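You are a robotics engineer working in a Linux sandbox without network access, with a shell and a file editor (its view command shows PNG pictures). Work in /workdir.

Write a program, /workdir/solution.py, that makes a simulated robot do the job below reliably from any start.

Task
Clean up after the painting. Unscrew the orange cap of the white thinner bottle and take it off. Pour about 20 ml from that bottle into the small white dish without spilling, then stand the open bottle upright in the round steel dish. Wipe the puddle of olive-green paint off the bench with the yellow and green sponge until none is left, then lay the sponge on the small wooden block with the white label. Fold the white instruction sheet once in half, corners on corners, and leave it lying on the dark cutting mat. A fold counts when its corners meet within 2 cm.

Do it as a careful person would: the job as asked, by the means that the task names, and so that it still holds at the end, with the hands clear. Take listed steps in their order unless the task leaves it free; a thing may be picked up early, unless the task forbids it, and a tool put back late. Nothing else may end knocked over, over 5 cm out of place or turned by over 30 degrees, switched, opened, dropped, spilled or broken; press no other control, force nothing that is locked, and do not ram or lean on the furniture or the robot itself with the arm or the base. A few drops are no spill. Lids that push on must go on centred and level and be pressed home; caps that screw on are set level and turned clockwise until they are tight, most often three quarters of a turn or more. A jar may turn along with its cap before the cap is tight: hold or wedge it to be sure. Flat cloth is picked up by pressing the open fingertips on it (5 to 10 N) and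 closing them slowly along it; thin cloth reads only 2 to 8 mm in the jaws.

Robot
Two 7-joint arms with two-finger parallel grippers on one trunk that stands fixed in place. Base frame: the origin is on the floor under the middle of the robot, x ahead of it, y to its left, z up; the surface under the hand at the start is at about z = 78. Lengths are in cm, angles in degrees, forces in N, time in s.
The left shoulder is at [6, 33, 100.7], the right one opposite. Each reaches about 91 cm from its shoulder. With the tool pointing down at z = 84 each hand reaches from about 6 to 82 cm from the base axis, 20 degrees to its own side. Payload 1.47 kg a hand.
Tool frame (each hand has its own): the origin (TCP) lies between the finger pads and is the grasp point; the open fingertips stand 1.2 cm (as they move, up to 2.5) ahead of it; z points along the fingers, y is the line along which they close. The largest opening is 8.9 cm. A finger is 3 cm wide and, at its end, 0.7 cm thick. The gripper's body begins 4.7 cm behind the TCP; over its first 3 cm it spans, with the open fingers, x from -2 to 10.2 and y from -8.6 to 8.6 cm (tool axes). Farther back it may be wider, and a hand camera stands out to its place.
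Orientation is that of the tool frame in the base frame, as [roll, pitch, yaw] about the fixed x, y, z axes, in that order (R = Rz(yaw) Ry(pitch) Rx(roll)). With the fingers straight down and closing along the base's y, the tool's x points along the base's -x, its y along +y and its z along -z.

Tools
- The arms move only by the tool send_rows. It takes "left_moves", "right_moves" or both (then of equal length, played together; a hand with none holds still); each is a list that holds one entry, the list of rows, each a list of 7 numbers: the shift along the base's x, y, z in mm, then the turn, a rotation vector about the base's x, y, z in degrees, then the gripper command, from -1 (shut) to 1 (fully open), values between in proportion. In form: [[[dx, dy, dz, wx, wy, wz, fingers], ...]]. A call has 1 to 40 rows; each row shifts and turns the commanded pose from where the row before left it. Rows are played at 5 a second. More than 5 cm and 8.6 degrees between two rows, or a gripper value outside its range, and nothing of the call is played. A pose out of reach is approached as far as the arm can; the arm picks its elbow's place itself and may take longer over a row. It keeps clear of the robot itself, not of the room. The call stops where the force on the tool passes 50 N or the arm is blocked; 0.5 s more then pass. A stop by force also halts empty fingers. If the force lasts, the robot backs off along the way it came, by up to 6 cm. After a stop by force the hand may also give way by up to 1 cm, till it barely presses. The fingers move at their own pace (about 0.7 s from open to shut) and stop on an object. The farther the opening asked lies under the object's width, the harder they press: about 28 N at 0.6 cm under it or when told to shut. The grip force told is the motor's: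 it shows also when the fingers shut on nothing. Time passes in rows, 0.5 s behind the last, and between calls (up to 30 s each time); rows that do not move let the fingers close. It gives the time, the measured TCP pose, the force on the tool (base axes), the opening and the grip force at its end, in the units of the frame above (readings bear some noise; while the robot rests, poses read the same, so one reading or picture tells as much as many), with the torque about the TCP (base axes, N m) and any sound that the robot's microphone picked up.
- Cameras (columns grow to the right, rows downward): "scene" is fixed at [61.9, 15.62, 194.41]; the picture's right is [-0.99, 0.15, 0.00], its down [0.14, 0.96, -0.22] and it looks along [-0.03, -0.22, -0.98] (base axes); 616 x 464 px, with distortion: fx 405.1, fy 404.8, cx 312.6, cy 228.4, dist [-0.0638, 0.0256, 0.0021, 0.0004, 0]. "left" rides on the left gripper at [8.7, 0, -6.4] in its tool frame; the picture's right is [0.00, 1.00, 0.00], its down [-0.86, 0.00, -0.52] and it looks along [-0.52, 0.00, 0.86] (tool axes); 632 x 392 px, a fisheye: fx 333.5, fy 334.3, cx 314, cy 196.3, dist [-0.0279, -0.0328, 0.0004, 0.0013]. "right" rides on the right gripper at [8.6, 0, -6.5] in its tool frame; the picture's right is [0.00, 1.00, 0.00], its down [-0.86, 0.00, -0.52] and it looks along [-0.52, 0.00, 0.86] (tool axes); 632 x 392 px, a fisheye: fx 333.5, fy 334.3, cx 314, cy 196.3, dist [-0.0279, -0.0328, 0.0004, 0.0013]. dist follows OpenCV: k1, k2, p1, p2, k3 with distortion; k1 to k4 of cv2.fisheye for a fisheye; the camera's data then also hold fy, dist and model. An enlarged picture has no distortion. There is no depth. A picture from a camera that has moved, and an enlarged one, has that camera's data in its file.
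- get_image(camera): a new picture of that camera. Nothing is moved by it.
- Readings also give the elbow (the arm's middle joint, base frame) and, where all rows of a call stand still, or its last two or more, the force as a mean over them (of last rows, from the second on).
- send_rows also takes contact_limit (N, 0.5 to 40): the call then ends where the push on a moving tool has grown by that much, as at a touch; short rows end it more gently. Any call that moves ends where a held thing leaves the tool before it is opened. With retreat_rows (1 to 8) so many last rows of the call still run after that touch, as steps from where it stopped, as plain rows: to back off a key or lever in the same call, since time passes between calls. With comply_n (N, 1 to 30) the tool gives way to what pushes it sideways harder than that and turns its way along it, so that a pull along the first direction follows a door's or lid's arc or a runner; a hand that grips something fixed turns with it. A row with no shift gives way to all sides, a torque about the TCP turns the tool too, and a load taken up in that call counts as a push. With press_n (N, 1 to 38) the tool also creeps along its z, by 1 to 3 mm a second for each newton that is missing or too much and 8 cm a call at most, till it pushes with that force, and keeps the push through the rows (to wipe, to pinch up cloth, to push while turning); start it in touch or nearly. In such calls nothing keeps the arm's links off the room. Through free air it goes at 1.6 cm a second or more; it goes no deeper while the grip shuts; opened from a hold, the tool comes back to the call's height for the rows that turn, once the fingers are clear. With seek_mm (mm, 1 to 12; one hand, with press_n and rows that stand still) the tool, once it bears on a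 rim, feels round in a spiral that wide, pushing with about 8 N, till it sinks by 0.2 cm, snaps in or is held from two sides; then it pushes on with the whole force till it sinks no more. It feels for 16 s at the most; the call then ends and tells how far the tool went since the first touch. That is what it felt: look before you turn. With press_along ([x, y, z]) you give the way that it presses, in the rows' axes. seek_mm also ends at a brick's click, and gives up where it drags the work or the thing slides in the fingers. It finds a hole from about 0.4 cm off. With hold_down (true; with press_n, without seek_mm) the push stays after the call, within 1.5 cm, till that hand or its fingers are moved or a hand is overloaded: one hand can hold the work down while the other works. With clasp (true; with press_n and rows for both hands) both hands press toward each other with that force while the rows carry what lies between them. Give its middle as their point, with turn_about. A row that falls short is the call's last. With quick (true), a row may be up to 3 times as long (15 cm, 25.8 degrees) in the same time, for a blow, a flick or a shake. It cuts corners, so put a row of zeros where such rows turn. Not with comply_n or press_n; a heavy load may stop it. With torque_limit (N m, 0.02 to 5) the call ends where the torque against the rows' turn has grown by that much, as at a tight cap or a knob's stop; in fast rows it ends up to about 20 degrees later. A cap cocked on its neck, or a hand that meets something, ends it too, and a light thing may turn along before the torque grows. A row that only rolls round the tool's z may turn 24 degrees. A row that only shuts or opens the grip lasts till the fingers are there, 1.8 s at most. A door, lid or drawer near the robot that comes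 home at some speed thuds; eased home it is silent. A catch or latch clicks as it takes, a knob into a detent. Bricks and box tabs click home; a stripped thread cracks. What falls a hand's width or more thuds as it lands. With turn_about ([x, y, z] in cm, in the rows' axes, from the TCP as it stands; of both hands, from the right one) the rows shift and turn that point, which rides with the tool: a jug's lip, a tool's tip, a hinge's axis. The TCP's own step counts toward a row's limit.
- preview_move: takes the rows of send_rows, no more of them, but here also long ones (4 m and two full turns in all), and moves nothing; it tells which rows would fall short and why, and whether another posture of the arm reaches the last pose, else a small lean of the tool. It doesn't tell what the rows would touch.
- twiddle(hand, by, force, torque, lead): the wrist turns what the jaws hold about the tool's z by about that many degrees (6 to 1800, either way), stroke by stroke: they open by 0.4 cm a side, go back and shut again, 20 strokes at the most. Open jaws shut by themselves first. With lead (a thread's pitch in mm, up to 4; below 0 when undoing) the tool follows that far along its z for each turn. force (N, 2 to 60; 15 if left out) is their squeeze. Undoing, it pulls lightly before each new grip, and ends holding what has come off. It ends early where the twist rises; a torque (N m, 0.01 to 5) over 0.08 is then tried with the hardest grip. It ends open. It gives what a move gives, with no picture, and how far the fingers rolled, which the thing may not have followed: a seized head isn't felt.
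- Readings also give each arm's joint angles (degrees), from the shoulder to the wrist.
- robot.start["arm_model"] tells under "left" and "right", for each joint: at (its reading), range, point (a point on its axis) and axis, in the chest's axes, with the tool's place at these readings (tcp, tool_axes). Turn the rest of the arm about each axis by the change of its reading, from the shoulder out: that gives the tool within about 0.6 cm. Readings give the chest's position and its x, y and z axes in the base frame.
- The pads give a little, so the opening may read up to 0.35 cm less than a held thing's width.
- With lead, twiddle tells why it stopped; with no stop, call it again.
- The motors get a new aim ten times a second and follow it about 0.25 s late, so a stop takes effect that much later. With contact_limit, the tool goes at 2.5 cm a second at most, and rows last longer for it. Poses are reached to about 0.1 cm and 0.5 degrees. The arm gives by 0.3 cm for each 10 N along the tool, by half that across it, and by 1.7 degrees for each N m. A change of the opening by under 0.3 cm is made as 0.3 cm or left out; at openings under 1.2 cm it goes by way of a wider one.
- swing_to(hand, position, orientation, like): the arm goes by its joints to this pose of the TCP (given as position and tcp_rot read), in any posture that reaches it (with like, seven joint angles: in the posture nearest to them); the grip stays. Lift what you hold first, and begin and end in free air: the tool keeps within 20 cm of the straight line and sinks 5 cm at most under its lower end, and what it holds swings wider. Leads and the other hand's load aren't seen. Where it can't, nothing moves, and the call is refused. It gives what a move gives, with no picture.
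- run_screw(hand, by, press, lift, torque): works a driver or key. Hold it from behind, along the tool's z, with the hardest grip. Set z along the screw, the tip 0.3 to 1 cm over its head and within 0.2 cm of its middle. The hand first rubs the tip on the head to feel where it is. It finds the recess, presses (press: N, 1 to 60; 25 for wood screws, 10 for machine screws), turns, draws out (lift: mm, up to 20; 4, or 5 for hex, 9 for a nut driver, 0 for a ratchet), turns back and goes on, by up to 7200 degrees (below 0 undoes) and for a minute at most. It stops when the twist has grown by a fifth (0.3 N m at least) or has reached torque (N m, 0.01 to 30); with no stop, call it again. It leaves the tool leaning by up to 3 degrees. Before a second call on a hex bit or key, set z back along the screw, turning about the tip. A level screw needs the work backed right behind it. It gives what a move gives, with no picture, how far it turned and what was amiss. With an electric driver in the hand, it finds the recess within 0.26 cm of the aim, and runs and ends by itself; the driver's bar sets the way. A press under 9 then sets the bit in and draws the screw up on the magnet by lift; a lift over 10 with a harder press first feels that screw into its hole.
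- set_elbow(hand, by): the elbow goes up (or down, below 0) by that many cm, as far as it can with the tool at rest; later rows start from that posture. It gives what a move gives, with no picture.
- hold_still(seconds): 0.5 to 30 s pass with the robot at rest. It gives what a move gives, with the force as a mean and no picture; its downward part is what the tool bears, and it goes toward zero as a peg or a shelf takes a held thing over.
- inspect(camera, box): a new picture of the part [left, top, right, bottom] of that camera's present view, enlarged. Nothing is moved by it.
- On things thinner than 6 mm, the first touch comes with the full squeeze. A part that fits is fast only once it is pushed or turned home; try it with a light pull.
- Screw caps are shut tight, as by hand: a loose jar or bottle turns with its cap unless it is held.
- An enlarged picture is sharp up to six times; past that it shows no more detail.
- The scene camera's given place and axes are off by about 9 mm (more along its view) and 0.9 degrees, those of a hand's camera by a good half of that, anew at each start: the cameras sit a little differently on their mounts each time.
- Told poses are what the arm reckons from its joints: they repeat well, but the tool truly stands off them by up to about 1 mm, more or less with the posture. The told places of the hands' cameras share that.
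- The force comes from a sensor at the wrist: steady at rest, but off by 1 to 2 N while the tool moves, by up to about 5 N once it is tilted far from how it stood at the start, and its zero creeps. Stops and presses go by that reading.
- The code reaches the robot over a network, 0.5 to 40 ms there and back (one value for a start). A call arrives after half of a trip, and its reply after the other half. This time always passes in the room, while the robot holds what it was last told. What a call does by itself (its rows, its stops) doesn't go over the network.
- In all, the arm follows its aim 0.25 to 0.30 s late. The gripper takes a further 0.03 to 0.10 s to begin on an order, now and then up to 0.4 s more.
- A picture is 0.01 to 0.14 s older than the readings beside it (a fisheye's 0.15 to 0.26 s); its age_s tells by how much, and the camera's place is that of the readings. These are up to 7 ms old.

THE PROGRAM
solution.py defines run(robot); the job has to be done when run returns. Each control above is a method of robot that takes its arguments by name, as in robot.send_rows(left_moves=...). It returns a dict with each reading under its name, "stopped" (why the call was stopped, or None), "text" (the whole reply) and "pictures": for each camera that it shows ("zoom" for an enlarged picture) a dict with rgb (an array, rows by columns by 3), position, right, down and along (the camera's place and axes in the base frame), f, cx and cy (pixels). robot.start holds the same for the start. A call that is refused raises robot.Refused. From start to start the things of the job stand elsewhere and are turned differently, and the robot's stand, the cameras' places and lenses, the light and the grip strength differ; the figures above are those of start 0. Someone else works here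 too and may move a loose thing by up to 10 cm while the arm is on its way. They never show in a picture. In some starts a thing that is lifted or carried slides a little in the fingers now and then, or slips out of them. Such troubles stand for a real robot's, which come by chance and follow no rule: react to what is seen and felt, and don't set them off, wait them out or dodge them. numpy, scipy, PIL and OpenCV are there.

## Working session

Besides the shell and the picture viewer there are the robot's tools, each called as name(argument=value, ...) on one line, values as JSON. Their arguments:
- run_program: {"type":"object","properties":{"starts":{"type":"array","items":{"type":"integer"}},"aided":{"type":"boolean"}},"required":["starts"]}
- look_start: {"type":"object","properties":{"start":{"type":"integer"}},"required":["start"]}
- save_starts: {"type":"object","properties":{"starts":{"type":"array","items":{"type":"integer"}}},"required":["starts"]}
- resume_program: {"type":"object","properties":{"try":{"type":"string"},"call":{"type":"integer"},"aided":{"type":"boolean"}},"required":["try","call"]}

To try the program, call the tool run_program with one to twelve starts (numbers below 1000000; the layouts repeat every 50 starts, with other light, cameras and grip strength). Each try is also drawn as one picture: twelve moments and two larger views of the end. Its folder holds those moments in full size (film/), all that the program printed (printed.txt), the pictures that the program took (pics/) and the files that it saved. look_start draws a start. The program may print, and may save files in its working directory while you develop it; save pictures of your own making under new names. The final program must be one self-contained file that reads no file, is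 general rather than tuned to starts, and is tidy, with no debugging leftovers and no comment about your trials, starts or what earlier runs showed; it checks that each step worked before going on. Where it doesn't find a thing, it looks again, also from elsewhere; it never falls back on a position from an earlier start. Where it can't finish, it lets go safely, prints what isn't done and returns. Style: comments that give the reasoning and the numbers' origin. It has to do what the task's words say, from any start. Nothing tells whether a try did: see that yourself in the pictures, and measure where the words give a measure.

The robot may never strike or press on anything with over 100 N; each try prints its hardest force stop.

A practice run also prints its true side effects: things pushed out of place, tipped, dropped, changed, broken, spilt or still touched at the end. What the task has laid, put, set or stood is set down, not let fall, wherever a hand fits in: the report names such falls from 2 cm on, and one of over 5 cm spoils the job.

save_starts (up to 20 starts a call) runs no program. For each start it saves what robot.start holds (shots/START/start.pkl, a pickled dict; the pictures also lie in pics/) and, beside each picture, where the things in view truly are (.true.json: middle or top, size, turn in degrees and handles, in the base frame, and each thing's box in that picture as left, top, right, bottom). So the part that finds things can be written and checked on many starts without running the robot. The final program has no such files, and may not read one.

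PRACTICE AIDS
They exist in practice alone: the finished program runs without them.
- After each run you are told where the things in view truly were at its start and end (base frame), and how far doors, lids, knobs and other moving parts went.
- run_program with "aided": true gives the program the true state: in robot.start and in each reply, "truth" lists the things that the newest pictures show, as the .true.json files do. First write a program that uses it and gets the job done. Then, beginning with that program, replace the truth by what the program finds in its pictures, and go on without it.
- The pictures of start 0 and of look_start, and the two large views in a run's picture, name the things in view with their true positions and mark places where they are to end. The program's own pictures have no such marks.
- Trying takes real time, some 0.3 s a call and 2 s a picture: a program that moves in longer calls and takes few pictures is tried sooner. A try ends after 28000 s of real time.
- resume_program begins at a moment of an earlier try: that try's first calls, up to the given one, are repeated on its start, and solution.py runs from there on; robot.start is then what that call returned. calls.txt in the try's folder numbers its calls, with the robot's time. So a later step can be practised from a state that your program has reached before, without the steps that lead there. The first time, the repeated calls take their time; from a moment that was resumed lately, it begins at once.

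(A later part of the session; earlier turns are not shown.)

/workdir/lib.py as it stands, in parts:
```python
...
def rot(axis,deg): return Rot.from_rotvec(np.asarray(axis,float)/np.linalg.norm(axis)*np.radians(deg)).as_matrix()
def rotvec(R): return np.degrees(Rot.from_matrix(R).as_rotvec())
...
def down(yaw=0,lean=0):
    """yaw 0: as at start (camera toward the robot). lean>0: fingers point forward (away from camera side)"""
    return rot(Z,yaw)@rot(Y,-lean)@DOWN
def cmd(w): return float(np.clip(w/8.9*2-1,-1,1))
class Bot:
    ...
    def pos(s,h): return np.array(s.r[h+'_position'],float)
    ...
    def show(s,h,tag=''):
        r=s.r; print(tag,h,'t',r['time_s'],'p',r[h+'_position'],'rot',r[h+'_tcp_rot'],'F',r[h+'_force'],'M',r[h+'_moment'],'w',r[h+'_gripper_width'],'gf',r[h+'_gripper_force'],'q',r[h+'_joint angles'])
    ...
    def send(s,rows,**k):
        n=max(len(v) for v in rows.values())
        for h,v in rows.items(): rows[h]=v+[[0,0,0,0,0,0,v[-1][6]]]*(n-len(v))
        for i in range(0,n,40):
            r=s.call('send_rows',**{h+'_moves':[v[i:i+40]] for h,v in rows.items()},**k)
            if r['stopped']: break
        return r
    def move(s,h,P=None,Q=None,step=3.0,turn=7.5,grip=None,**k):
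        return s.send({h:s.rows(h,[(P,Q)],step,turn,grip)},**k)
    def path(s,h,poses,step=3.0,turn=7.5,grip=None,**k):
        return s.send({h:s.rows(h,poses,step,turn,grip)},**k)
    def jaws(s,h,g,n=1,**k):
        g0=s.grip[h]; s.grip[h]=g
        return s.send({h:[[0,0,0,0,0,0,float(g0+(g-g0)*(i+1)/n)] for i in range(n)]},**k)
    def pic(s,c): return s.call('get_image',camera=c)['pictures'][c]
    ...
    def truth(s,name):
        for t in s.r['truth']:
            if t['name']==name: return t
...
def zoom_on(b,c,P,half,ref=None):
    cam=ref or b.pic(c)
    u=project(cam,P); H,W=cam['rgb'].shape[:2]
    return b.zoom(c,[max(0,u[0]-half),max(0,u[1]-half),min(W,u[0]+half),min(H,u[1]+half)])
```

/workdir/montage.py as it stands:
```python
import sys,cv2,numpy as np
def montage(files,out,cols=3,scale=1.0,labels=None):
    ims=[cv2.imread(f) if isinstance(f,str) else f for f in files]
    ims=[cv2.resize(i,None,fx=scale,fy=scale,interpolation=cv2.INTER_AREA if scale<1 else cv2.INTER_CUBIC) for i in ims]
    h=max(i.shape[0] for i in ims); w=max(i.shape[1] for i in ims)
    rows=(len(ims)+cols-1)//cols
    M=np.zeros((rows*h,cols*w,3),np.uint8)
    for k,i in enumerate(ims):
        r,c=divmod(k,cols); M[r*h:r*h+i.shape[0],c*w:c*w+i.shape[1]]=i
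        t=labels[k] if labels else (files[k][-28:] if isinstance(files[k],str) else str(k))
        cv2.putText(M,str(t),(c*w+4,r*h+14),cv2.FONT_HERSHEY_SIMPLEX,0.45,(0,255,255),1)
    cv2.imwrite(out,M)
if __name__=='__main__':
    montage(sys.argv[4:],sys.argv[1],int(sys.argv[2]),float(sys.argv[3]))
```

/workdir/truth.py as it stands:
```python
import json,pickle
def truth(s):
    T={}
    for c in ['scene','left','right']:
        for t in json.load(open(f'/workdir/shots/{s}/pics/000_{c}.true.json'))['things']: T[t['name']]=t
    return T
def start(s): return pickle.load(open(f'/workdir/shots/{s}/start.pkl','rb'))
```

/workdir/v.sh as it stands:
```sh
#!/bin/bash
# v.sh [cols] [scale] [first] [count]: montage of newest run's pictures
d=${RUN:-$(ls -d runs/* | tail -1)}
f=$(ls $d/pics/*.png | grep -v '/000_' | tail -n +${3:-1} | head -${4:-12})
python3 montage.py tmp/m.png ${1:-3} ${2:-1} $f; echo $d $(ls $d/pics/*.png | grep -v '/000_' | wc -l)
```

View /workdir/tmp/m.png

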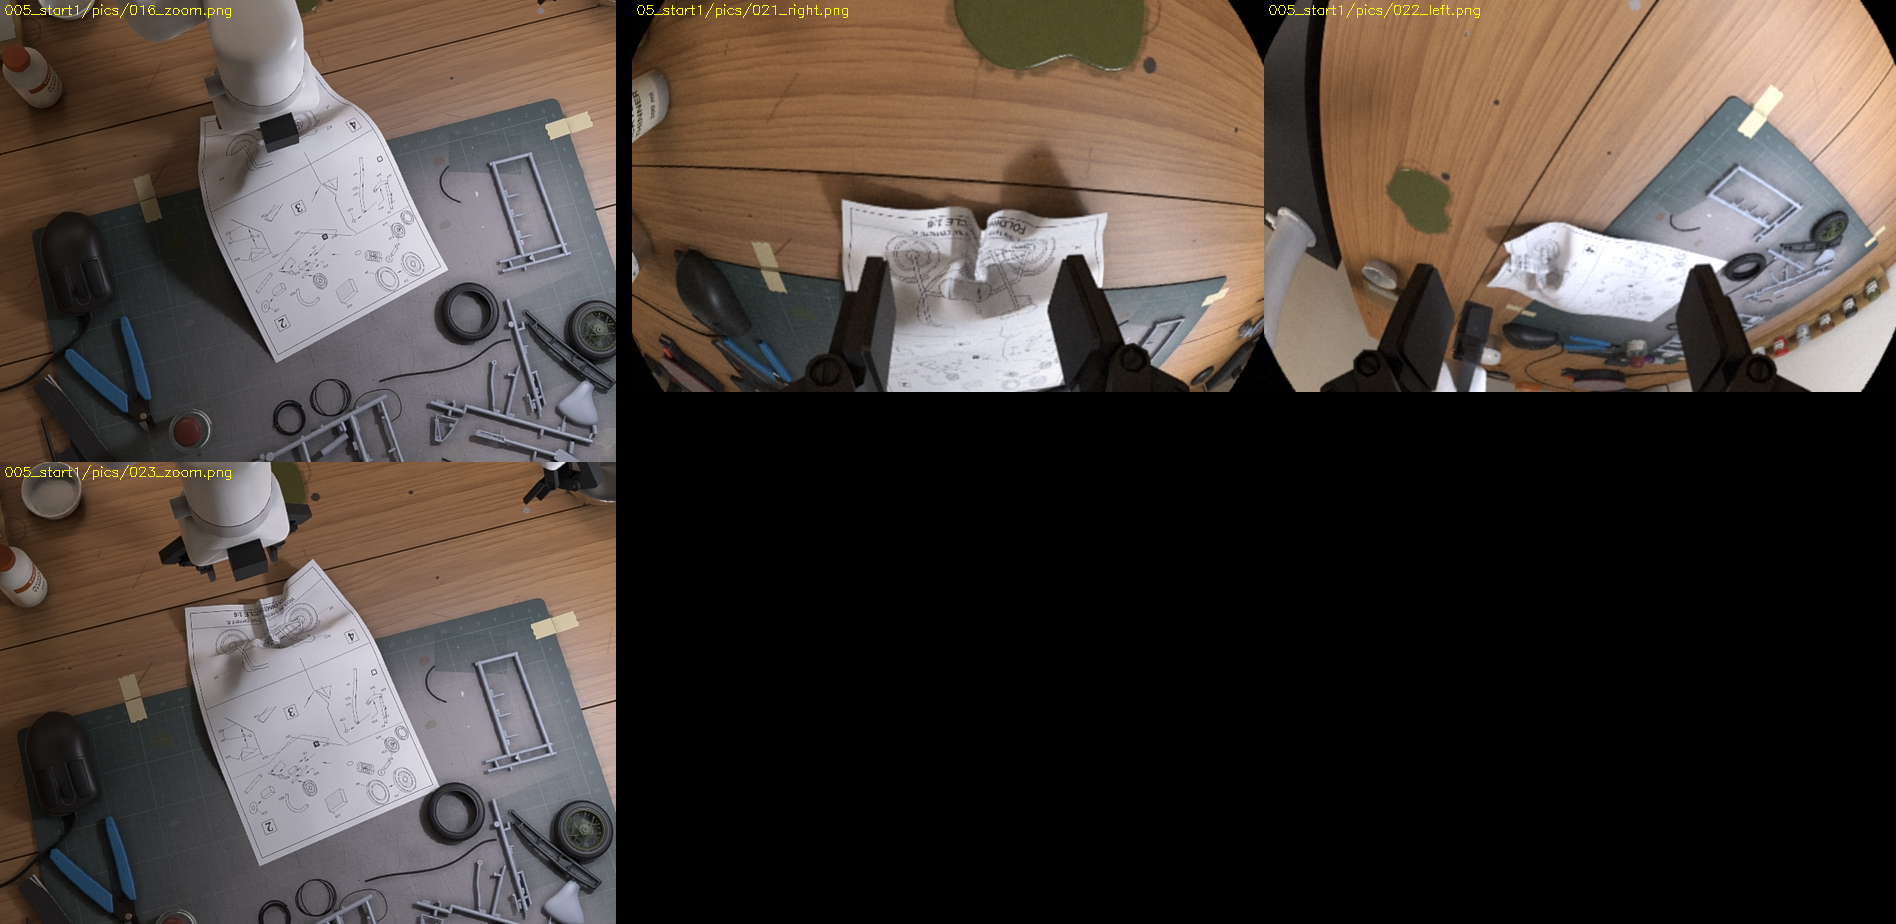

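```bash
cd /workdir; cat >> lib.py <<'E'
class Kin:
    def __init__(s,model,chest):
        s.at=np.array(model['at']); s.lim=np.array(model['range']); s.pt=np.array(model['point'])+chest
        s.ax=np.array(model['axis']); s.ax/=np.linalg.norm(s.ax,axis=1)[:,None]
        s.tcp=np.array(model['tcp'])+chest; s.R0=Rot.from_matrix(np.array(model['tool_axes']).T).as_matrix()
    def fk(s,q):
        Rs=Rot.from_rotvec(s.ax*np.radians(q-s.at)[:,None]).as_matrix()
        R=np.eye(3); t=np.zeros(3); P=np.zeros((7,3)); A=np.zeros((7,3))
        for i in range(7):
            P[i]=R@s.pt[i]+t; A[i]=R@s.ax[i]
            t=t+R@(s.pt[i]-Rs[i]@s.pt[i]); R=R@Rs[i]
        return R@s.tcp+t,R@s.R0,P,A
    def ik(s,p,Q,q,iters=60,margin=4):
        q=np.array(q,float)
        for _ in range(iters):
            t,R,P,A=s.fk(q); e=np.r_[p-t,20*np.radians(rotvec(Q@R.T))]
            n=np.linalg.norm(e)
            if n<0.02: break
            J=np.vstack([np.cross(A,t-P).T,20*A.T])
            if n>8: e=e*8/n
            dq=np.degrees(J.T@np.linalg.solve(J@J.T+2*np.eye(6),e))
            q=np.clip(q+dq,s.lim[:,0]+margin,s.lim[:,1]-margin)
        return q,n
def kins(start): return {h:Kin(start['arm_model'][h],np.array(start['chest position'])) for h in ('left','right')}
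def yawpath(p0,p1,y0,y1,n=6): return [(np.array(p0)+(np.array(p1)-p0)*i/n,down(y0+(y1-y0)*i/n)) for i in range(1,n+1)]
def sheet_frame(b):
    C=np.array(b.truth('instruction sheet')['own_corners'])
    mid=(C[0]+C[1])/2; u=(C[3]+C[2])/2-mid; u[2]=0; u/=np.linalg.norm(u)
    return mid,u,np.cross(Z,u),np.degrees(np.arctan2(u[1],u[0]))
def sheet(b,tag=''):
    t=b.truth('instruction sheet'); print(tag,'sheet',t and (t['own_corners'],t['top_z'],t['lies_open']))
E
python3 - <<'E'
import sys; sys.path.insert(0,'/workdir')
from lib import *; import truth
K=kins(truth.start(1))
print(K['right'].fk(np.array([73.2, 33.3, -48.9, 102.7, 29.5, 57.9, -171.4]))[:2])
print(K['left'].fk(np.array([130.7, -115.5, -42.7, 123.6, -84.7, 127.7, -175.2]))[0])
print(K['right'].ik(np.array([53.49, -3.44, 85.94]),down(4),K['right'].at))
for s in range(8): st=truth.start(s); print(st['left_joint angles'],st['right_joint angles'],st['left_tcp_rot'],st['right_tcp_rot'])
# reach along x at y=0 vs lean
for h,yaw in (('right',-90),('left',90)):
  for lean in (0,15,30,45):
    q=K[h].at
    for y in np.linspace(0,yaw,6): q,e=K[h].ik(np.array([50,0,85.]),down(y),q)
    for x in range(50,95):
        q,e=K[h].ik(np.array([x,0,81.]),rot(Y,-lean)@down(yaw),q)
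        if e>0.1: print(h,lean,x-1,q); break
E
cat > solution.py <<'E'
import sys; sys.path.insert(0,'/workdir')
from lib import *
def run(robot):
    b=Bot(robot)
    sc=robot.start['pictures']['scene']
    mid,u,v,yaw=sheet_frame(b)
    b.path('left',yawpath(b.pos('left'),[42,25,95],0,295))
    b.move('left',[40,21,87],down(295,20)); b.show('left')
    p=mid+u*2.0
    b.path('right',yawpath(b.pos('right'),[p[0],p[1],92],0,yaw-180))
    b.move('right',[p[0],p[1],81])
    b.move('right',[p[0],p[1],78],step=0.5,contact_limit=3)
    b.show('right'); ref=b.pic('left')
    r=b.send({'right':[[0,0,0,0,0,0,b.grip['right']]]*3},press_n=5); b.show('right')
    for w in (8.3,7.6,6.9):
        r=b.jaws('right',cmd(w),n=3,press_n=5); b.show('right'); zoom_on(b,'left',mid,110,ref); sheet(b)
    b.move('right',b.pos('right')+[0,0,5],step=1); b.show('right'); zoom_on(b,'left',mid,110,ref); sheet(b)
    b.move('right',b.pos('right')+[-5,-15,5]);zoom_on(b,'scene',mid+u*10,70,sc)
E
```

```text
(array([53.48, -3.47, 85.93]), array([[-1.  , -0.07, -0.01],
       [-0.07,  1.  ,  0.  ],
       [ 0.01,  0.  , -1.  ]]))
[47.67 23.87 96.79]
(array([  73.15,   33.01,  -48.58,  102.96,   29.02,   57.37, -171.  ]), np.float64(0.01832118563046226))
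[51.1, -17.6, -13.0, 112.8, -4.1, 84.4, -140.9] [63.8, -34.0, -37.0, 126.8, -19.9, 82.0, -145.3] [179.9, 0.2, 179.9] [180.0, 0.0, 180.0]
[38.5, -15.8, -1.8, 115.4, -0.5, 80.4, -143.2] [77.8, -36.2, -43.9, 120.0, -24.2, 88.0, -139.0] [-180.0, 0.0, 180.0] [180.0, 0.0, 179.9]
[93.6, -26.1, -55.7, 113.4, -21.3, 82.5, -136.3] [57.9, -25.9, -20.4, 119.0, -8.8, 85.5, -139.9] [-179.7, 0.0, 180.0] [-180.0, 0.0, 180.0]
[47.5, -13.8, -8.6, 115.2, -2.1, 78.3, -140.5] [90.2, -41.7, -48.8, 116.3, -30.1, 93.6, -132.3] [-179.9, 0.1, 180.0] [180.0, 0.0, 179.9]
[27.4, -5.8, 2.2, 110.6, 0.2, 75.2, -150.4] [73.6, -44.7, -40.3, 123.4, -27.1, 93.0, -139.1] [-180.0, 0.0, -180.0] [179.9, 0.1, -180.0]
[41.4, -21.6, -7.1, 113.6, -2.5, 87.6, -145.1] [63.3, -32.9, -24.4, 118.3, -12.9, 92.1, -138.2] [-179.8, 0.1, 180.0] [179.9, 0.0, -179.9]
[43.8, -15.2, 3.9, 103.7, 1.0, 91.5, -132.4] [66.7, -50.6, -35.3, 124.7, -26.7, 98.9, -141.9] [-180.0, 0.0, 180.0] [179.8, 0.0, 179.9]
[48.3, -24.4, -13.2, 117.8, -5.4, 86.0, -143.3] [64.5, -15.8, -34.4, 115.3, -9.2, 78.0, -147.0] [-179.9, 0.1, -180.0] [-179.9, 0.1, 180.0]
right 0 70 [ 31.7   76.7  -25.16  22.51  24.72  81.96 -67.75]
right 15 76 [ 33.74  80.43 -38.81  22.18  33.2   67.61 -68.69]
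right 30 82 [ 30.97  79.05 -19.61  28.97   5.76  45.35 -61.41]
right 45 85 [ 32.49  88.12 -37.81  22.66  15.55  32.56 -56.34]
left 0 70 [ 27.77  75.59  -4.33  22.9    4.24  80.74 -63.92]
left 15 76 [ 28.75  77.99 -10.11  22.91   3.24  65.49 -63.19]
left 30 82 [ 29.5   78.68 -14.22  28.87  -0.61  45.33 -59.71]
left 45 85 [ 29.37  86.3  -21.17  22.88  -5.81  32.17 -50.71]
```

run_program(starts=[1], aided=true)

```text
start 1: the program ran to its end; ended at 28 s after 18 calls; force stops 0; side effects: sponge was laid on the spill, not wiped over it; picture: runs/006_start1/film.png
truly, at the start (base frame, cm): thinner bottle middle [42.9, -27.0, 83.8], turned 173.0 degrees; white mixing dish middle [32.6, -21.9, 79.1], turned -138.0 degrees; dish top [45.3, 39.7, 79.4], turned 33.0 degrees; sponge middle [30.8, 33.6, 79.6]; wooden display base middle [33.2, -34.9, 78.9], turned 180.0 degrees; instruction sheet middle [65.7, -2.5, 78.3], its own corners [[50.2, 6.8, 78.0], [51.7, -13.9, 78.0], [81.1, -11.8, 78.3], [79.6, 8.9, 78.4]], 100% lying open; cutting mat top [75.3, -1.2, 78.3], turned -90.0 degrees; thinner cap middle [42.9, -27.0, 89.2], turned 173.0 degrees; timer dial middle [57.5, -38.5, 82.8], turned to 0.0 degrees (shut 0.0, open 355.0); black computer mouse middle [63.0, -26.9, 80.1], turned -87.0 degrees; kitchen timer middle [57.5, -38.5, 79.7], turned -90.0 degrees; left mouse button middle [65.3, -25.0, 81.0], turned to -0.0 degrees (shut 0.0, open 2.0); right mouse button middle [65.6, -28.5, 81.0], turned to -0.0 degrees (shut 0.0, open 2.0); steel parts dish middle [45.3, 39.7, 80.1], turned 33.0 degrees; narrow sprue middle [69.8, 20.7, 78.7], turned -90.0 degrees
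truly, at the end (base frame, cm): thinner bottle middle [42.9, -27.0, 83.8], turned 173.0 degrees; white mixing dish middle [32.6, -21.9, 79.1], turned -138.0 degrees; dish top [45.3, 39.7, 79.4], turned 33.0 degrees; sponge middle [30.8, 33.6, 79.6]; wooden display base middle [33.2, -34.9, 78.9], turned 180.0 degrees; instruction sheet middle [65.9, -2.6, 78.3], its own corners [[50.4, 6.6, 78.0], [52.0, -14.0, 78.0], [81.4, -11.8, 78.3], [79.8, 8.9, 78.4]], 100% lying open; cutting mat top [75.3, -1.2, 78.3], turned -90.0 degrees; thinner cap middle [42.9, -27.0, 89.2], turned 173.0 degrees; black computer mouse middle [63.0, -26.9, 80.1], turned -87.0 degrees; left mouse button middle [65.3, -25.0, 81.0], turned to -0.0 degrees (shut 0.0, open 2.0); steel parts dish middle [45.3, 39.7, 80.1], turned 33.0 degrees; scroll wheel middle [66.2, -26.8, 80.2], turned to 0.0 degrees (shut 0.0, open 360.0); right mouse button middle [65.6, -28.5, 81.0], turned to -0.0 degrees (shut 0.0, open 2.0); timer dial middle [57.5, -38.5, 82.8], turned to 0.0 degrees (shut 0.0, open 355.0); kitchen timer middle [57.5, -38.5, 79.7], turned -90.0 degrees; curved black tubing middle [65.0, 13.8, 78.4]
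truly, parts that move: timer dial turns from 0 (shut) to 355 (open) degrees: 0 at the start, 0 to 0 on the way, 0 at the end; left mouse button turns from 0 (shut) to 2 (open) degrees: -0 at the start, -0 to -0 on the way, -0 at the end; right mouse button turns from 0 (shut) to 2 (open) degrees: -0 at the start, -0 to -0 on the way, -0 at the end; scroll wheel turns from 0 (shut) to 360 (open) degrees: 0 at the start, 0 to 0 on the way, 0 at the end
 left t 11.0 p [40.0, 20.96, 87.01] rot [179.8, 19.6, 114.7] F [1.0, 0.2, 0.2] M [-0.02, 0.16, -0.04] w 8.88 gf 0.1 q [-1.3, -19.8, 16.1, 157.0, 37.5, 34.9, 99.4]
  stopped: send_rows stopped in row 6 (right hand): the force on the tool changed by as much as was asked; the commanded pose now lies on the row's line, as far along as the tool got
 right t 19.7 p [52.99, -3.39, 79.33] rot [180.0, -0.2, 4.1] F [0.1, -0.1, 0.6] M [0.01, -0.01, 0.01] w 8.88 gf 0.4 q [65.7, 35.6, -37.6, 106.6, 28.8, 47.4, 9.2]
 right t 20.9 p [53.04, -3.36, 79.32] rot [180.0, -0.2, 4.1] F [-1.2, -0.5, 5.5] M [-0.1, 0.08, 0.0] w 8.92 gf 0.2 q [65.6, 35.7, -37.5, 106.5, 28.8, 47.4, 9.3]
 right t 22.3 p [53.1, -3.38, 79.55] rot [180.0, -0.3, 4.0] F [-0.6, -0.1, 6.9] M [-0.13, 0.03, 0.0] w 8.36 gf 3.5 q [65.7, 35.5, -37.6, 106.4, 28.6, 47.5, 9.5]
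 sheet ([[50.1, 6.5, 78.3], [51.7, -13.6, 78.1], [81.2, -11.5, 78.3], [79.5, 9.2, 78.4]], 79.4, 1.0)
 right t 23.6 p [53.13, -3.36, 79.78] rot [180.0, -0.4, 3.9] F [1.1, -0.3, 5.8] M [-0.09, 0.04, 0.02] w 7.69 gf 2.7 q [65.8, 35.2, -37.8, 106.5, 28.4, 47.6, 9.7]
 sheet ([[49.8, 6.1, 78.3], [51.6, -13.3, 78.1], [80.9, -11.1, 78.3], [79.0, 9.6, 78.3]], 80.1, 1.0)
 right t 25.0 p [53.12, -3.32, 79.98] rot [-180.0, -0.5, 4.1] F [0.7, -0.4, 6.5] M [-0.12, 0.01, 0.03] w 7.0 gf 3.0 q [65.9, 35.0, -37.9, 106.6, 28.1, 47.6, 9.7]
 sheet ([[49.5, 5.6, 78.4], [51.4, -12.9, 78.1], [80.6, -11.0, 78.3], [78.7, 9.7, 78.3]], 80.6, 0.98)
  stopped: send_rows stopped in row 3 (right hand): the held thing left the tool; the commanded pose is now the measured one
 right t 26.0 p [52.92, -3.45, 82.05] rot [180.0, -0.3, 4.1] F [-0.3, -0.2, 0.0] M [0.03, -0.02, -0.01] w 6.92 gf 0.0 q [66.8, 32.4, -39.1, 106.6, 26.0, 49.9, 11.0]
 sheet ([[50.4, 6.6, 78.0], [52.0, -14.0, 78.0], [81.4, -11.8, 78.3], [79.8, 8.9, 78.4]], 78.7, 1.0)
```

```bash
cd /workdir; ./v.sh 3 0.8
```

```text
runs/006_start1 6
```

View /workdir/tmp/m.png

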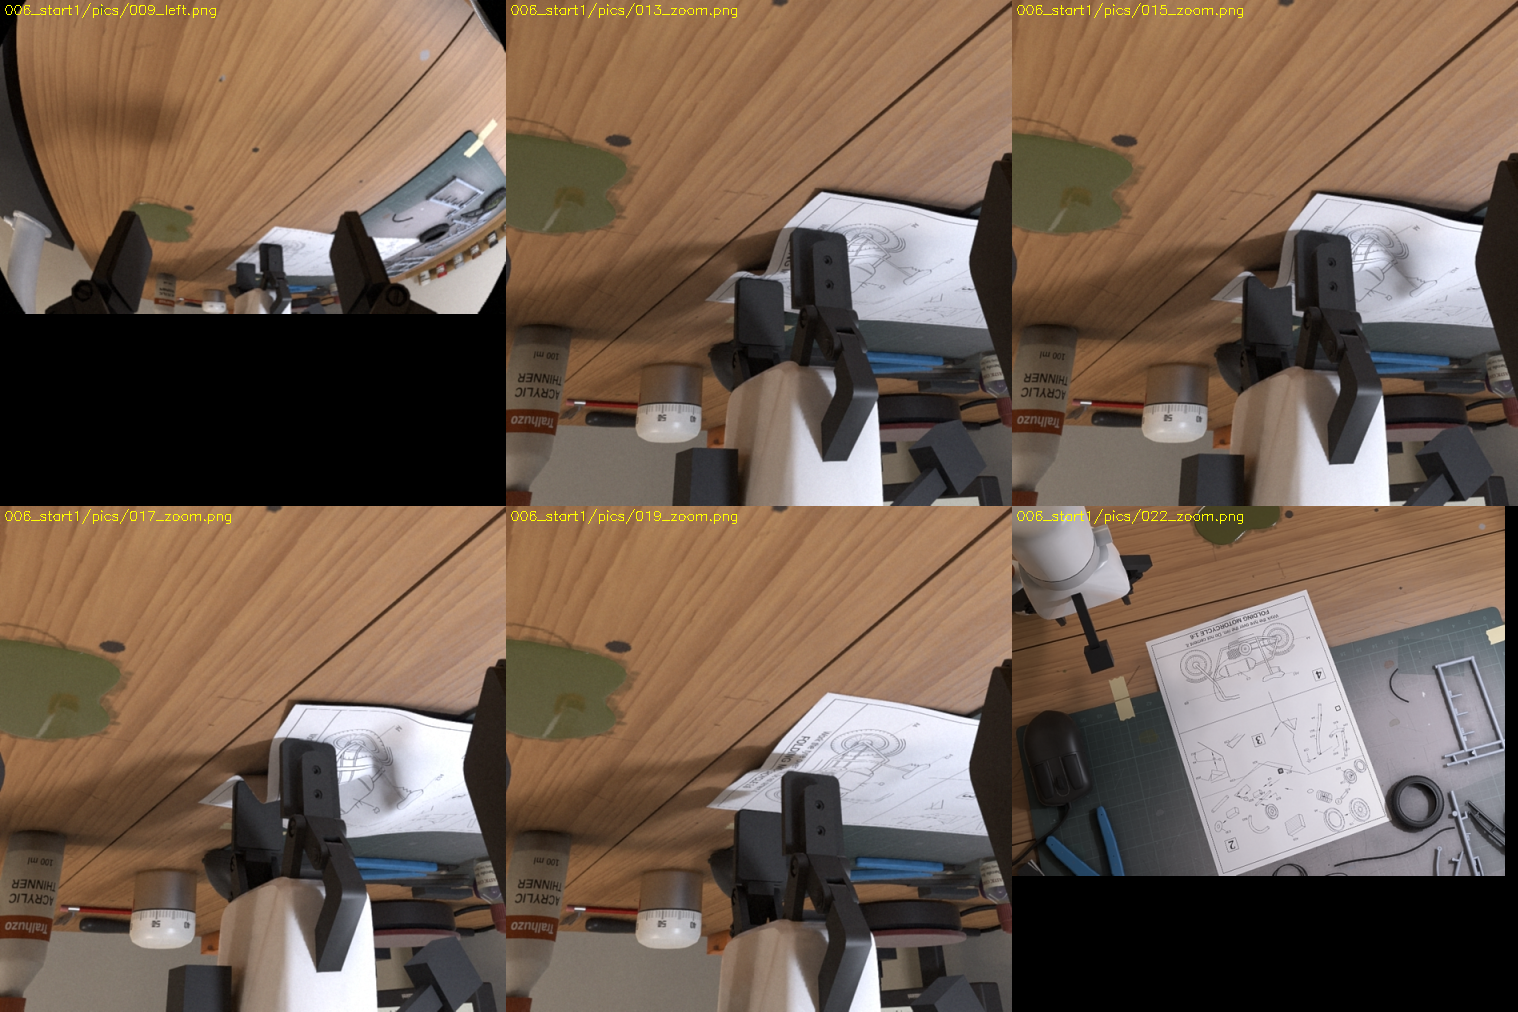

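```bash
cd /workdir; cat >> lib.py <<'E'
TIPW=[0,5,7,7.7,8.36,8.9]; TIPZ=[2.6,2.35,1.95,1.75,1.52,1.3]
def tipz(w): return float(np.interp(w,TIPW,TIPZ))
def at_tip(p,R,w=0): return np.asarray(p,float)-R[:,2]*tipz(w)
E
cat > solution.py <<'E'
import sys; sys.path.insert(0,'/workdir')
from lib import *
def run(robot):
    b=Bot(robot)
    sc=robot.start['pictures']['scene']
    mid,u,v,yaw=sheet_frame(b)
    p=mid+u*5
    b.path('left',yawpath(b.pos('left'),[p[0],p[1],92],0,yaw+180))
    b.move('left',[p[0],p[1],80.5])
    b.move('left',[p[0],p[1],78],step=0.5,contact_limit=3)
    b.jaws('left',1,n=3,press_n=5)
    b.jaws('left',cmd(7.2),n=6,press_n=5); b.show('left'); sheet(b)
    RB=rot(Z,yaw)@rot(Y,-40)@down(-90)
    t=mid-u*5+Z*8
    b.path('right',yawpath(b.pos('right'),[38,-10,100],0,-90),grip=-1)
    b.move('right',at_tip(t,RB),RB); b.show('right')
    b.move('right',at_tip(mid-u*2+Z*1.5,RB),RB); b.show('right')
    b.move('right',b.pos('right')-2*Z,step=0.4,contact_limit=2); b.show('right'); b.pic('right')
    b.move('right',b.pos('right')+u*4+Z*0.15,step=1); b.show('right'); b.pic('right'); zoom_on(b,'scene',mid+u*5,70,sc)
    b.move('left',b.pos('left')+Z*2,step=1); b.move('left',b.pos('left')+Z*6+u*2);  b.pic('right'); sheet(b)
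    b.path('left',yawpath(b.pos('left'),mid+u*15+v*30+Z*14,yaw+180,270)); b.move('left',None,down(270,25)); b.show('left'); b.pic('left')
E
```

```text
(no output)
```

run_program(starts=[1], aided=true)

```text
start 1: the program ran to its end; ended at 30 s after 19 calls; force stops 0; side effects: instructions is still touched; sponge was laid on the spill, not wiped over it; picture: runs/007_start1/film.png
truly, at the start (base frame, cm): thinner bottle middle [42.9, -27.0, 83.8], turned 173.0 degrees; white mixing dish middle [32.6, -21.9, 79.1], turned -138.0 degrees; dish top [45.3, 39.7, 79.4], turned 33.0 degrees; sponge middle [30.8, 33.6, 79.6]; wooden display base middle [33.2, -34.9, 78.9], turned 180.0 degrees; instruction sheet middle [65.7, -2.5, 78.3], its own corners [[50.2, 6.8, 78.0], [51.7, -13.9, 78.0], [81.1, -11.8, 78.3], [79.6, 8.9, 78.4]], 100% lying open; cutting mat top [75.3, -1.2, 78.3], turned -90.0 degrees; thinner cap middle [42.9, -27.0, 89.2], turned 173.0 degrees; timer dial middle [57.5, -38.5, 82.8], turned to 0.0 degrees (shut 0.0, open 355.0); black computer mouse middle [63.0, -26.9, 80.1], turned -87.0 degrees; kitchen timer middle [57.5, -38.5, 79.7], turned -90.0 degrees; left mouse button middle [65.3, -25.0, 81.0], turned to -0.0 degrees (shut 0.0, open 2.0); right mouse button middle [65.6, -28.5, 81.0], turned to -0.0 degrees (shut 0.0, open 2.0); steel parts dish middle [45.3, 39.7, 80.1], turned 33.0 degrees; narrow sprue middle [69.8, 20.7, 78.7], turned -90.0 degrees
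truly, at the end (base frame, cm): thinner bottle middle [42.9, -27.0, 83.8], turned 173.0 degrees; white mixing dish middle [32.6, -21.9, 79.1], turned -138.0 degrees; dish top [45.3, 39.7, 79.4], turned 33.0 degrees; sponge middle [30.8, 33.6, 79.6]; wooden display base middle [33.2, -34.9, 78.9], turned 180.0 degrees; instruction sheet middle [65.8, -2.7, 78.7], its own corners [[50.0, 5.8, 79.9], [52.5, -14.5, 80.2], [81.5, -11.3, 78.3], [79.2, 9.3, 78.4]], 100% lying open; cutting mat top [75.3, -1.2, 78.3], turned -90.0 degrees; narrow sprue middle [69.8, 20.7, 78.7], turned -90.0 degrees; curved black tubing middle [65.0, 13.8, 78.4]; painted wheel middle [83.8, 24.6, 79.0], turned -70.0 degrees; black rubber tyre middle [78.7, 12.2, 79.0]; steel parts dish middle [45.3, 39.7, 80.1], turned 33.0 degrees; left mouse button middle [65.3, -25.0, 81.0], turned to -0.0 degrees (shut 0.0, open 2.0); black model frame middle [84.9, 21.3, 78.9], turned -90.0 degrees; black computer mouse middle [63.0, -26.9, 80.1], turned -87.0 degrees; thinner cap middle [42.9, -27.0, 89.2], turned 173.0 degrees
truly, parts that move: timer dial turns from 0 (shut) to 355 (open) degrees: 0 at the start, 0 to 0 on the way, 0 at the end; left mouse button turns from 0 (shut) to 2 (open) degrees: -0 at the start, -0 to -0 on the way, -0 at the end; right mouse button turns from 0 (shut) to 2 (open) degrees: -0 at the start, -0 to -0 on the way, -0 at the end; scroll wheel turns from 0 (shut) to 360 (open) degrees: 0 at the start, 0 to 0 on the way, 0 at the end
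  stopped: send_rows stopped in row 4 (left hand): the force on the tool changed by as much as was asked; the commanded pose now lies on the row's line, as far along as the tool got
 left t 13.8 p [56.03, -3.18, 79.86] rot [-180.0, -0.2, 4.4] F [-0.3, 0.4, 6.2] M [0.1, 0.06, -0.01] w 7.28 gf 3.5 q [41.9, 39.5, -7.5, 89.7, 6.0, 51.1, 36.7]
 sheet ([[49.6, 5.2, 78.1], [51.4, -13.4, 78.1], [80.8, -11.5, 78.3], [78.8, 9.2, 78.4]], 80.9, 0.98)
 right t 18.9 p [44.36, -3.96, 88.04] rot [140.0, 0.2, 93.8] F [-0.4, 0.8, -1.5] M [-0.08, -0.18, -0.07] w 0.0 gf 22.3 q [52.9, -1.0, -12.6, 142.0, -78.3, 23.3, 16.6]
 right t 20.1 p [47.19, -3.85, 81.48] rot [139.9, -0.1, 94.3] F [-0.3, 0.8, -1.5] M [-0.09, -0.18, -0.08] w 0.0 gf 23.0 q [50.4, 13.5, -14.0, 134.5, -97.8, 17.7, 36.1]
  stopped: send_rows stopped in row 5 (right hand): the force on the tool changed by as much as was asked; the commanded pose now lies on the row's line, as far along as the tool got
 right t 21.7 p [47.25, -3.8, 80.19] rot [139.9, 0.0, 94.4] F [-0.3, 0.6, -1.1] M [-0.06, -0.2, -0.07] w 0.0 gf 22.5 q [50.1, 15.8, -13.5, 133.6, -101.3, 17.7, 40.2]
 right t 23.4 p [51.05, -3.48, 80.28] rot [139.7, 0.0, 94.6] F [-4.3, 0.9, -2.0] M [-0.09, -0.49, -0.02] w 0.0 gf 23.1 q [47.4, 20.3, -14.2, 127.3, -99.9, 14.8, 36.5]
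 sheet ([[50.0, 5.8, 79.9], [52.5, -14.5, 80.2], [81.5, -11.3, 78.3], [79.2, 9.3, 78.4]], 81.6, 1.0)
 left t 30.2 p [63.75, 27.45, 92.07] rot [-180.0, 24.8, 90.1] F [0.4, 0.1, 0.2] M [0.01, 0.06, -0.02] w 7.15 gf 0.1 q [14.2, 25.9, -21.5, 94.1, 36.8, 68.9, 68.7]
```

```bash
cd /workdir; ./v.sh 3 0.8
```

```text
runs/007_start1 5
```

View /workdir/tmp/m.png

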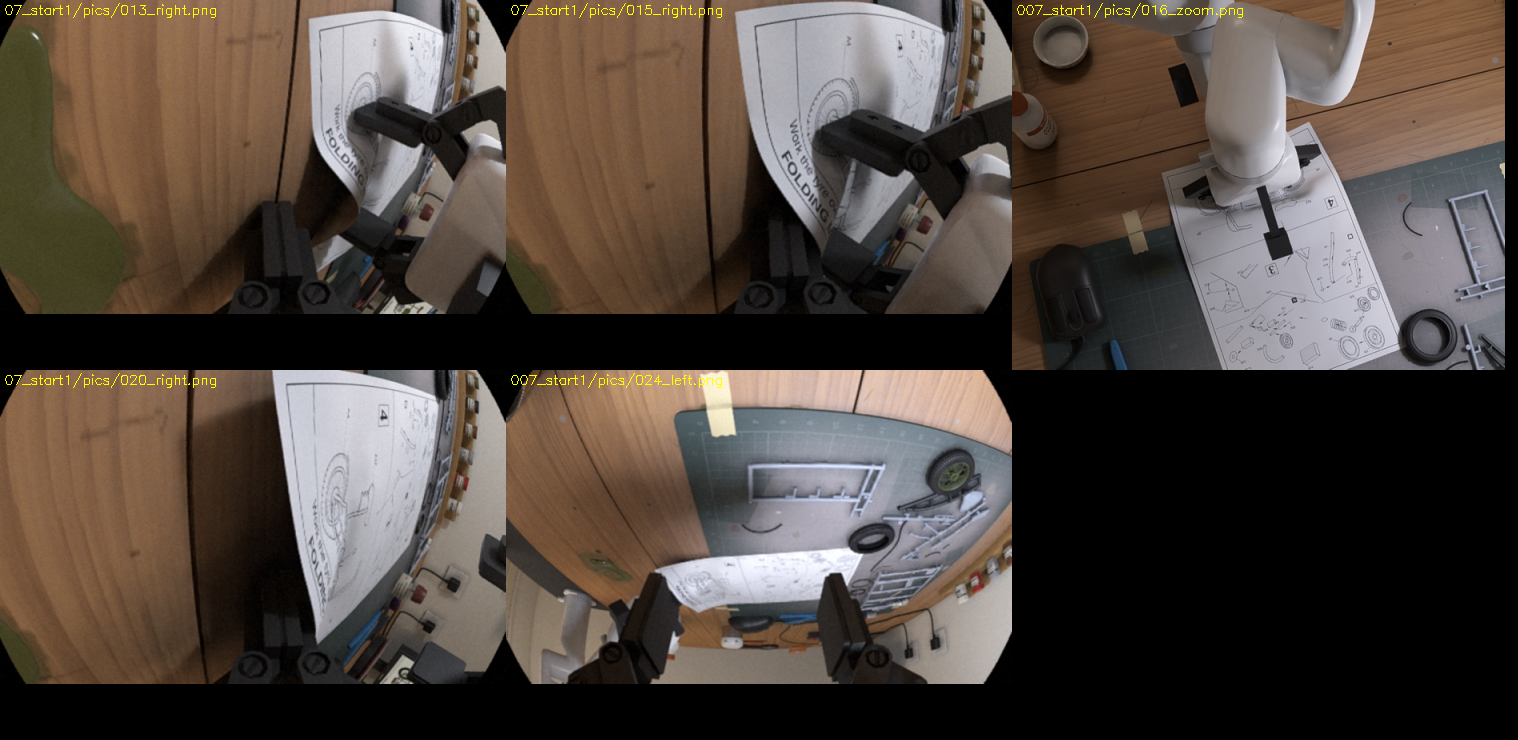

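```bash
cd /workdir; cat > solution.py <<'E'
import sys; sys.path.insert(0,'/workdir')
from lib import *
import truth
def run(robot):
    b=Bot(robot)
    mid=np.array([50.95,-3.55,78]); yaw=4.09; u=rot(Z,yaw)@X; v=np.cross(Z,u)
    b.move('left',[63,19,88],down(270,35)); ref=b.pic('left')
    RB=b.R('right')
    for s,z in [(3,3),(6,6),(11,8),(16,8),(20,6),(22,3),(22,1)]:
        b.move('right',at_tip(mid+u*s+Z*z,RB),RB,step=1); b.show('right'); zoom_on(b,'left',mid+u*14+Z*5,130,ref); sheet(b)
E
```

```text
(no output)
```

resume_program(try="runs/007_start1", call=19, aided=true)

```text
start 1: the program ran to its end; ended at 42 s after 16 calls; force stops 0; side effects: instructions is still touched; sponge was laid on the spill, not wiped over it; picture: runs/008_start1/film.png
truly, at the start (base frame, cm): thinner bottle middle [42.9, -27.0, 83.8], turned 173.0 degrees; white mixing dish middle [32.6, -21.9, 79.1], turned -138.0 degrees; dish top [45.3, 39.7, 79.4], turned 33.0 degrees; sponge middle [30.8, 33.6, 79.6]; wooden display base middle [33.2, -34.9, 78.9], turned 180.0 degrees; instruction sheet middle [65.7, -2.5, 78.3], its own corners [[50.2, 6.8, 78.0], [51.7, -13.9, 78.0], [81.1, -11.8, 78.3], [79.6, 8.9, 78.4]], 100% lying open; cutting mat top [75.3, -1.2, 78.3], turned -90.0 degrees; thinner cap middle [42.9, -27.0, 89.2], turned 173.0 degrees; timer dial middle [57.5, -38.5, 82.8], turned to 0.0 degrees (shut 0.0, open 355.0); black computer mouse middle [63.0, -26.9, 80.1], turned -87.0 degrees; kitchen timer middle [57.5, -38.5, 79.7], turned -90.0 degrees; left mouse button middle [65.3, -25.0, 81.0], turned to -0.0 degrees (shut 0.0, open 2.0); right mouse button middle [65.6, -28.5, 81.0], turned to -0.0 degrees (shut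 0.0, open 2.0); steel parts dish middle [45.3, 39.7, 80.1], turned 33.0 degrees; narrow sprue middle [69.8, 20.7, 78.7], turned -90.0 degrees
truly, at the end (base frame, cm): thinner bottle middle [42.9, -27.0, 83.8], turned 173.0 degrees; white mixing dish middle [32.6, -21.9, 79.1], turned -138.0 degrees; sponge middle [30.8, 33.6, 79.6]; wooden display base middle [33.2, -34.9, 78.9], turned 180.0 degrees; instruction sheet middle [72.1, -2.2, 78.9], its own corners [[76.9, 7.7, 78.5], [76.7, -13.1, 78.4], [82.2, -11.4, 78.3], [80.1, 9.3, 78.4]], 57% lying open; cutting mat top [75.3, -1.2, 78.3], turned -90.0 degrees; curved black tubing middle [65.0, 13.8, 78.4]; narrow sprue middle [69.8, 20.7, 78.7], turned -90.0 degrees; thin wire coil middle [83.4, -4.2, 78.4], turned -90.0 degrees; thin black wire middle [85.0, 0.7, 78.3]; thick wire coil middle [84.3, -8.8, 78.4], turned -90.0 degrees; long black tubing middle [83.2, 8.4, 78.4]; black rubber tyre middle [78.7, 12.2, 79.0]; grey silencer middle [87.9, -5.0, 79.0], turned -90.0 degrees; grey carrier frame middle [89.1, 6.4, 78.7], turned -90.0 degrees; glass cement bottle middle [82.9, -18.8, 80.6], turned -94.0 degrees
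truly, parts that move: timer dial turns from 0 (shut) to 355 (open) degrees: 0 at the start, 0 to 0 on the way, 0 at the end; left mouse button turns from 0 (shut) to 2 (open) degrees: -0 at the start, -0 to -0 on the way, -0 at the end; right mouse button turns from 0 (shut) to 2 (open) degrees: -0 at the start, -0 to -0 on the way, -0 at the end
 right t 32.9 p [52.26, -3.47, 82.93] rot [139.9, -0.1, 94.4] F [0.0, 0.5, -1.9] M [-0.04, -0.19, -0.05] w 0.0 gf 23.4 q [46.4, 17.4, -14.4, 127.4, -90.4, 14.2, 25.4]
 sheet ([[50.7, 5.7, 82.7], [53.3, -14.5, 82.6], [81.5, -11.3, 78.3], [79.2, 9.3, 78.4]], 84.1, 0.97)
 right t 34.6 p [55.3, -3.19, 86.08] rot [139.9, -0.1, 94.4] F [-0.3, 0.6, -1.7] M [-0.06, -0.2, -0.07] w 0.0 gf 22.3 q [43.3, 16.7, -13.2, 124.3, -77.7, 13.8, 10.4]
 sheet ([[53.6, 5.9, 87.2], [56.3, -14.3, 86.8], [81.6, -11.3, 78.3], [79.3, 9.3, 78.4]], 87.7, 0.86)
 right t 36.4 p [60.29, -2.95, 87.97] rot [140.0, 0.0, 94.4] F [-0.5, 0.5, -1.3] M [-0.05, -0.18, -0.04] w 0.0 gf 22.3 q [37.9, 20.6, -10.1, 116.9, -65.1, 13.6, -4.4]
 sheet ([[60.6, 6.3, 90.9], [62.9, -14.0, 89.1], [82.3, -11.4, 78.3], [80.1, 9.3, 78.4]], 90.9, 0.71)
 right t 38.1 p [65.2, -2.52, 87.93] rot [140.0, 0.0, 94.4] F [-0.5, 0.6, -1.3] M [-0.06, -0.2, -0.06] w 0.0 gf 22.7 q [32.8, 27.4, -6.7, 107.7, -57.3, 14.0, -14.0]
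 sheet ([[68.9, 6.9, 90.3], [70.1, -13.5, 88.1], [82.3, -11.4, 78.3], [80.1, 9.3, 78.4]], 90.3, 0.62)
 right t 39.7 p [69.25, -2.28, 86.01] rot [139.9, 0.0, 94.4] F [-0.2, 0.7, -1.5] M [-0.06, -0.18, -0.07] w 0.0 gf 23.3 q [29.6, 35.3, -5.0, 98.9, -54.1, 13.8, -18.4]
 sheet ([[75.0, 7.3, 85.4], [74.9, -13.2, 83.8], [82.2, -11.4, 78.3], [80.1, 9.3, 78.4]], 85.4, 0.59)
 right t 41.1 p [71.22, -2.13, 82.95] rot [139.5, 0.2, 94.4] F [0.2, 0.5, -1.7] M [-0.03, -0.16, -0.04] w 0.0 gf 22.9 q [29.9, 41.8, -6.7, 93.5, -55.1, 11.9, -16.9]
 sheet ([[76.9, 7.6, 79.2], [76.3, -13.1, 78.8], [82.2, -11.4, 78.3], [80.1, 9.3, 78.4]], 82.4, 0.57)
 right t 42.2 p [71.23, -2.13, 80.97] rot [140.0, 0.0, 94.4] F [-0.1, 0.5, -1.4] M [-0.04, -0.15, -0.04] w 0.0 gf 22.6 q [30.5, 44.3, -7.9, 92.6, -55.9, 10.5, -15.2]
 sheet ([[76.9, 7.7, 78.5], [76.7, -13.1, 78.4], [82.2, -11.4, 78.3], [80.1, 9.3, 78.4]], 82.0, 0.57)
```

```bash
cd /workdir; ./v.sh 4 0.7 3
```

```text
runs/008_start1 9
```

View /workdir/tmp/m.png

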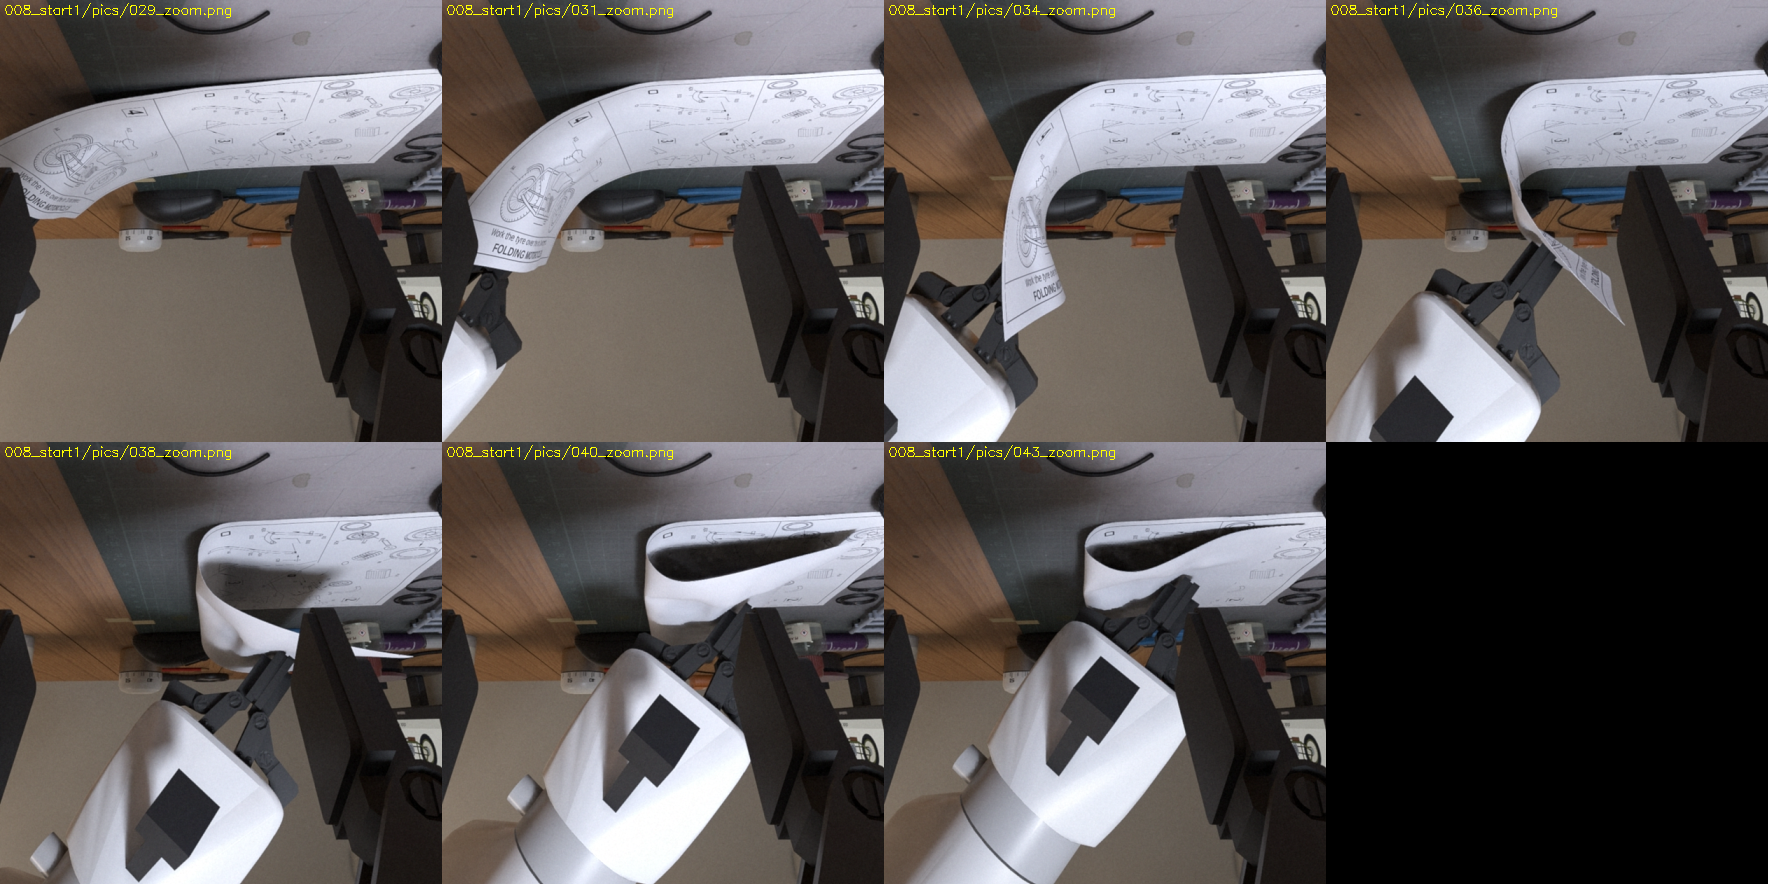

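```bash
cd /workdir; cat runs/008_start1/calls.txt | tail -3; cat > solution.py <<'E'
import sys; sys.path.insert(0,'/workdir')
from lib import *
import truth
def run(robot):
    b=Bot(robot)
    mid=np.array([50.95,-3.55,78]); yaw=4.09; u=rot(Z,yaw)@X; v=np.cross(Z,u)
    ref=b.pic('left')
    RB=b.R('right')
    def look(): b.show('right'); zoom_on(b,'left',mid+u*20+Z*2,130,ref); sheet(b)
    b.move('right',at_tip(mid+u*24+Z*1,RB),RB,step=0.5); look()
    b.move('right',at_tip(mid+u*24+Z*8,RB),RB,step=1); look()
    RB=rot(Z,yaw)@rot(Y,-35)@down(-180)
    b.move('right',at_tip(mid+u*21+Z*8,RB,8.9),RB,grip=1); look()
    b.move('right',at_tip(mid+u*21+Z*1.6,RB,8.9),RB,step=1); look(); b.pic('right')
    RB=rot(Z,6)@RB
    b.move('right',at_tip(mid+u*24.5+Z*1.6,RB,8.9),RB,step=0.5); look(); b.pic('right')
E
```

```text
33 41.2 s inspect
34 42.2 s send_rows
35 42.2 s inspect
```

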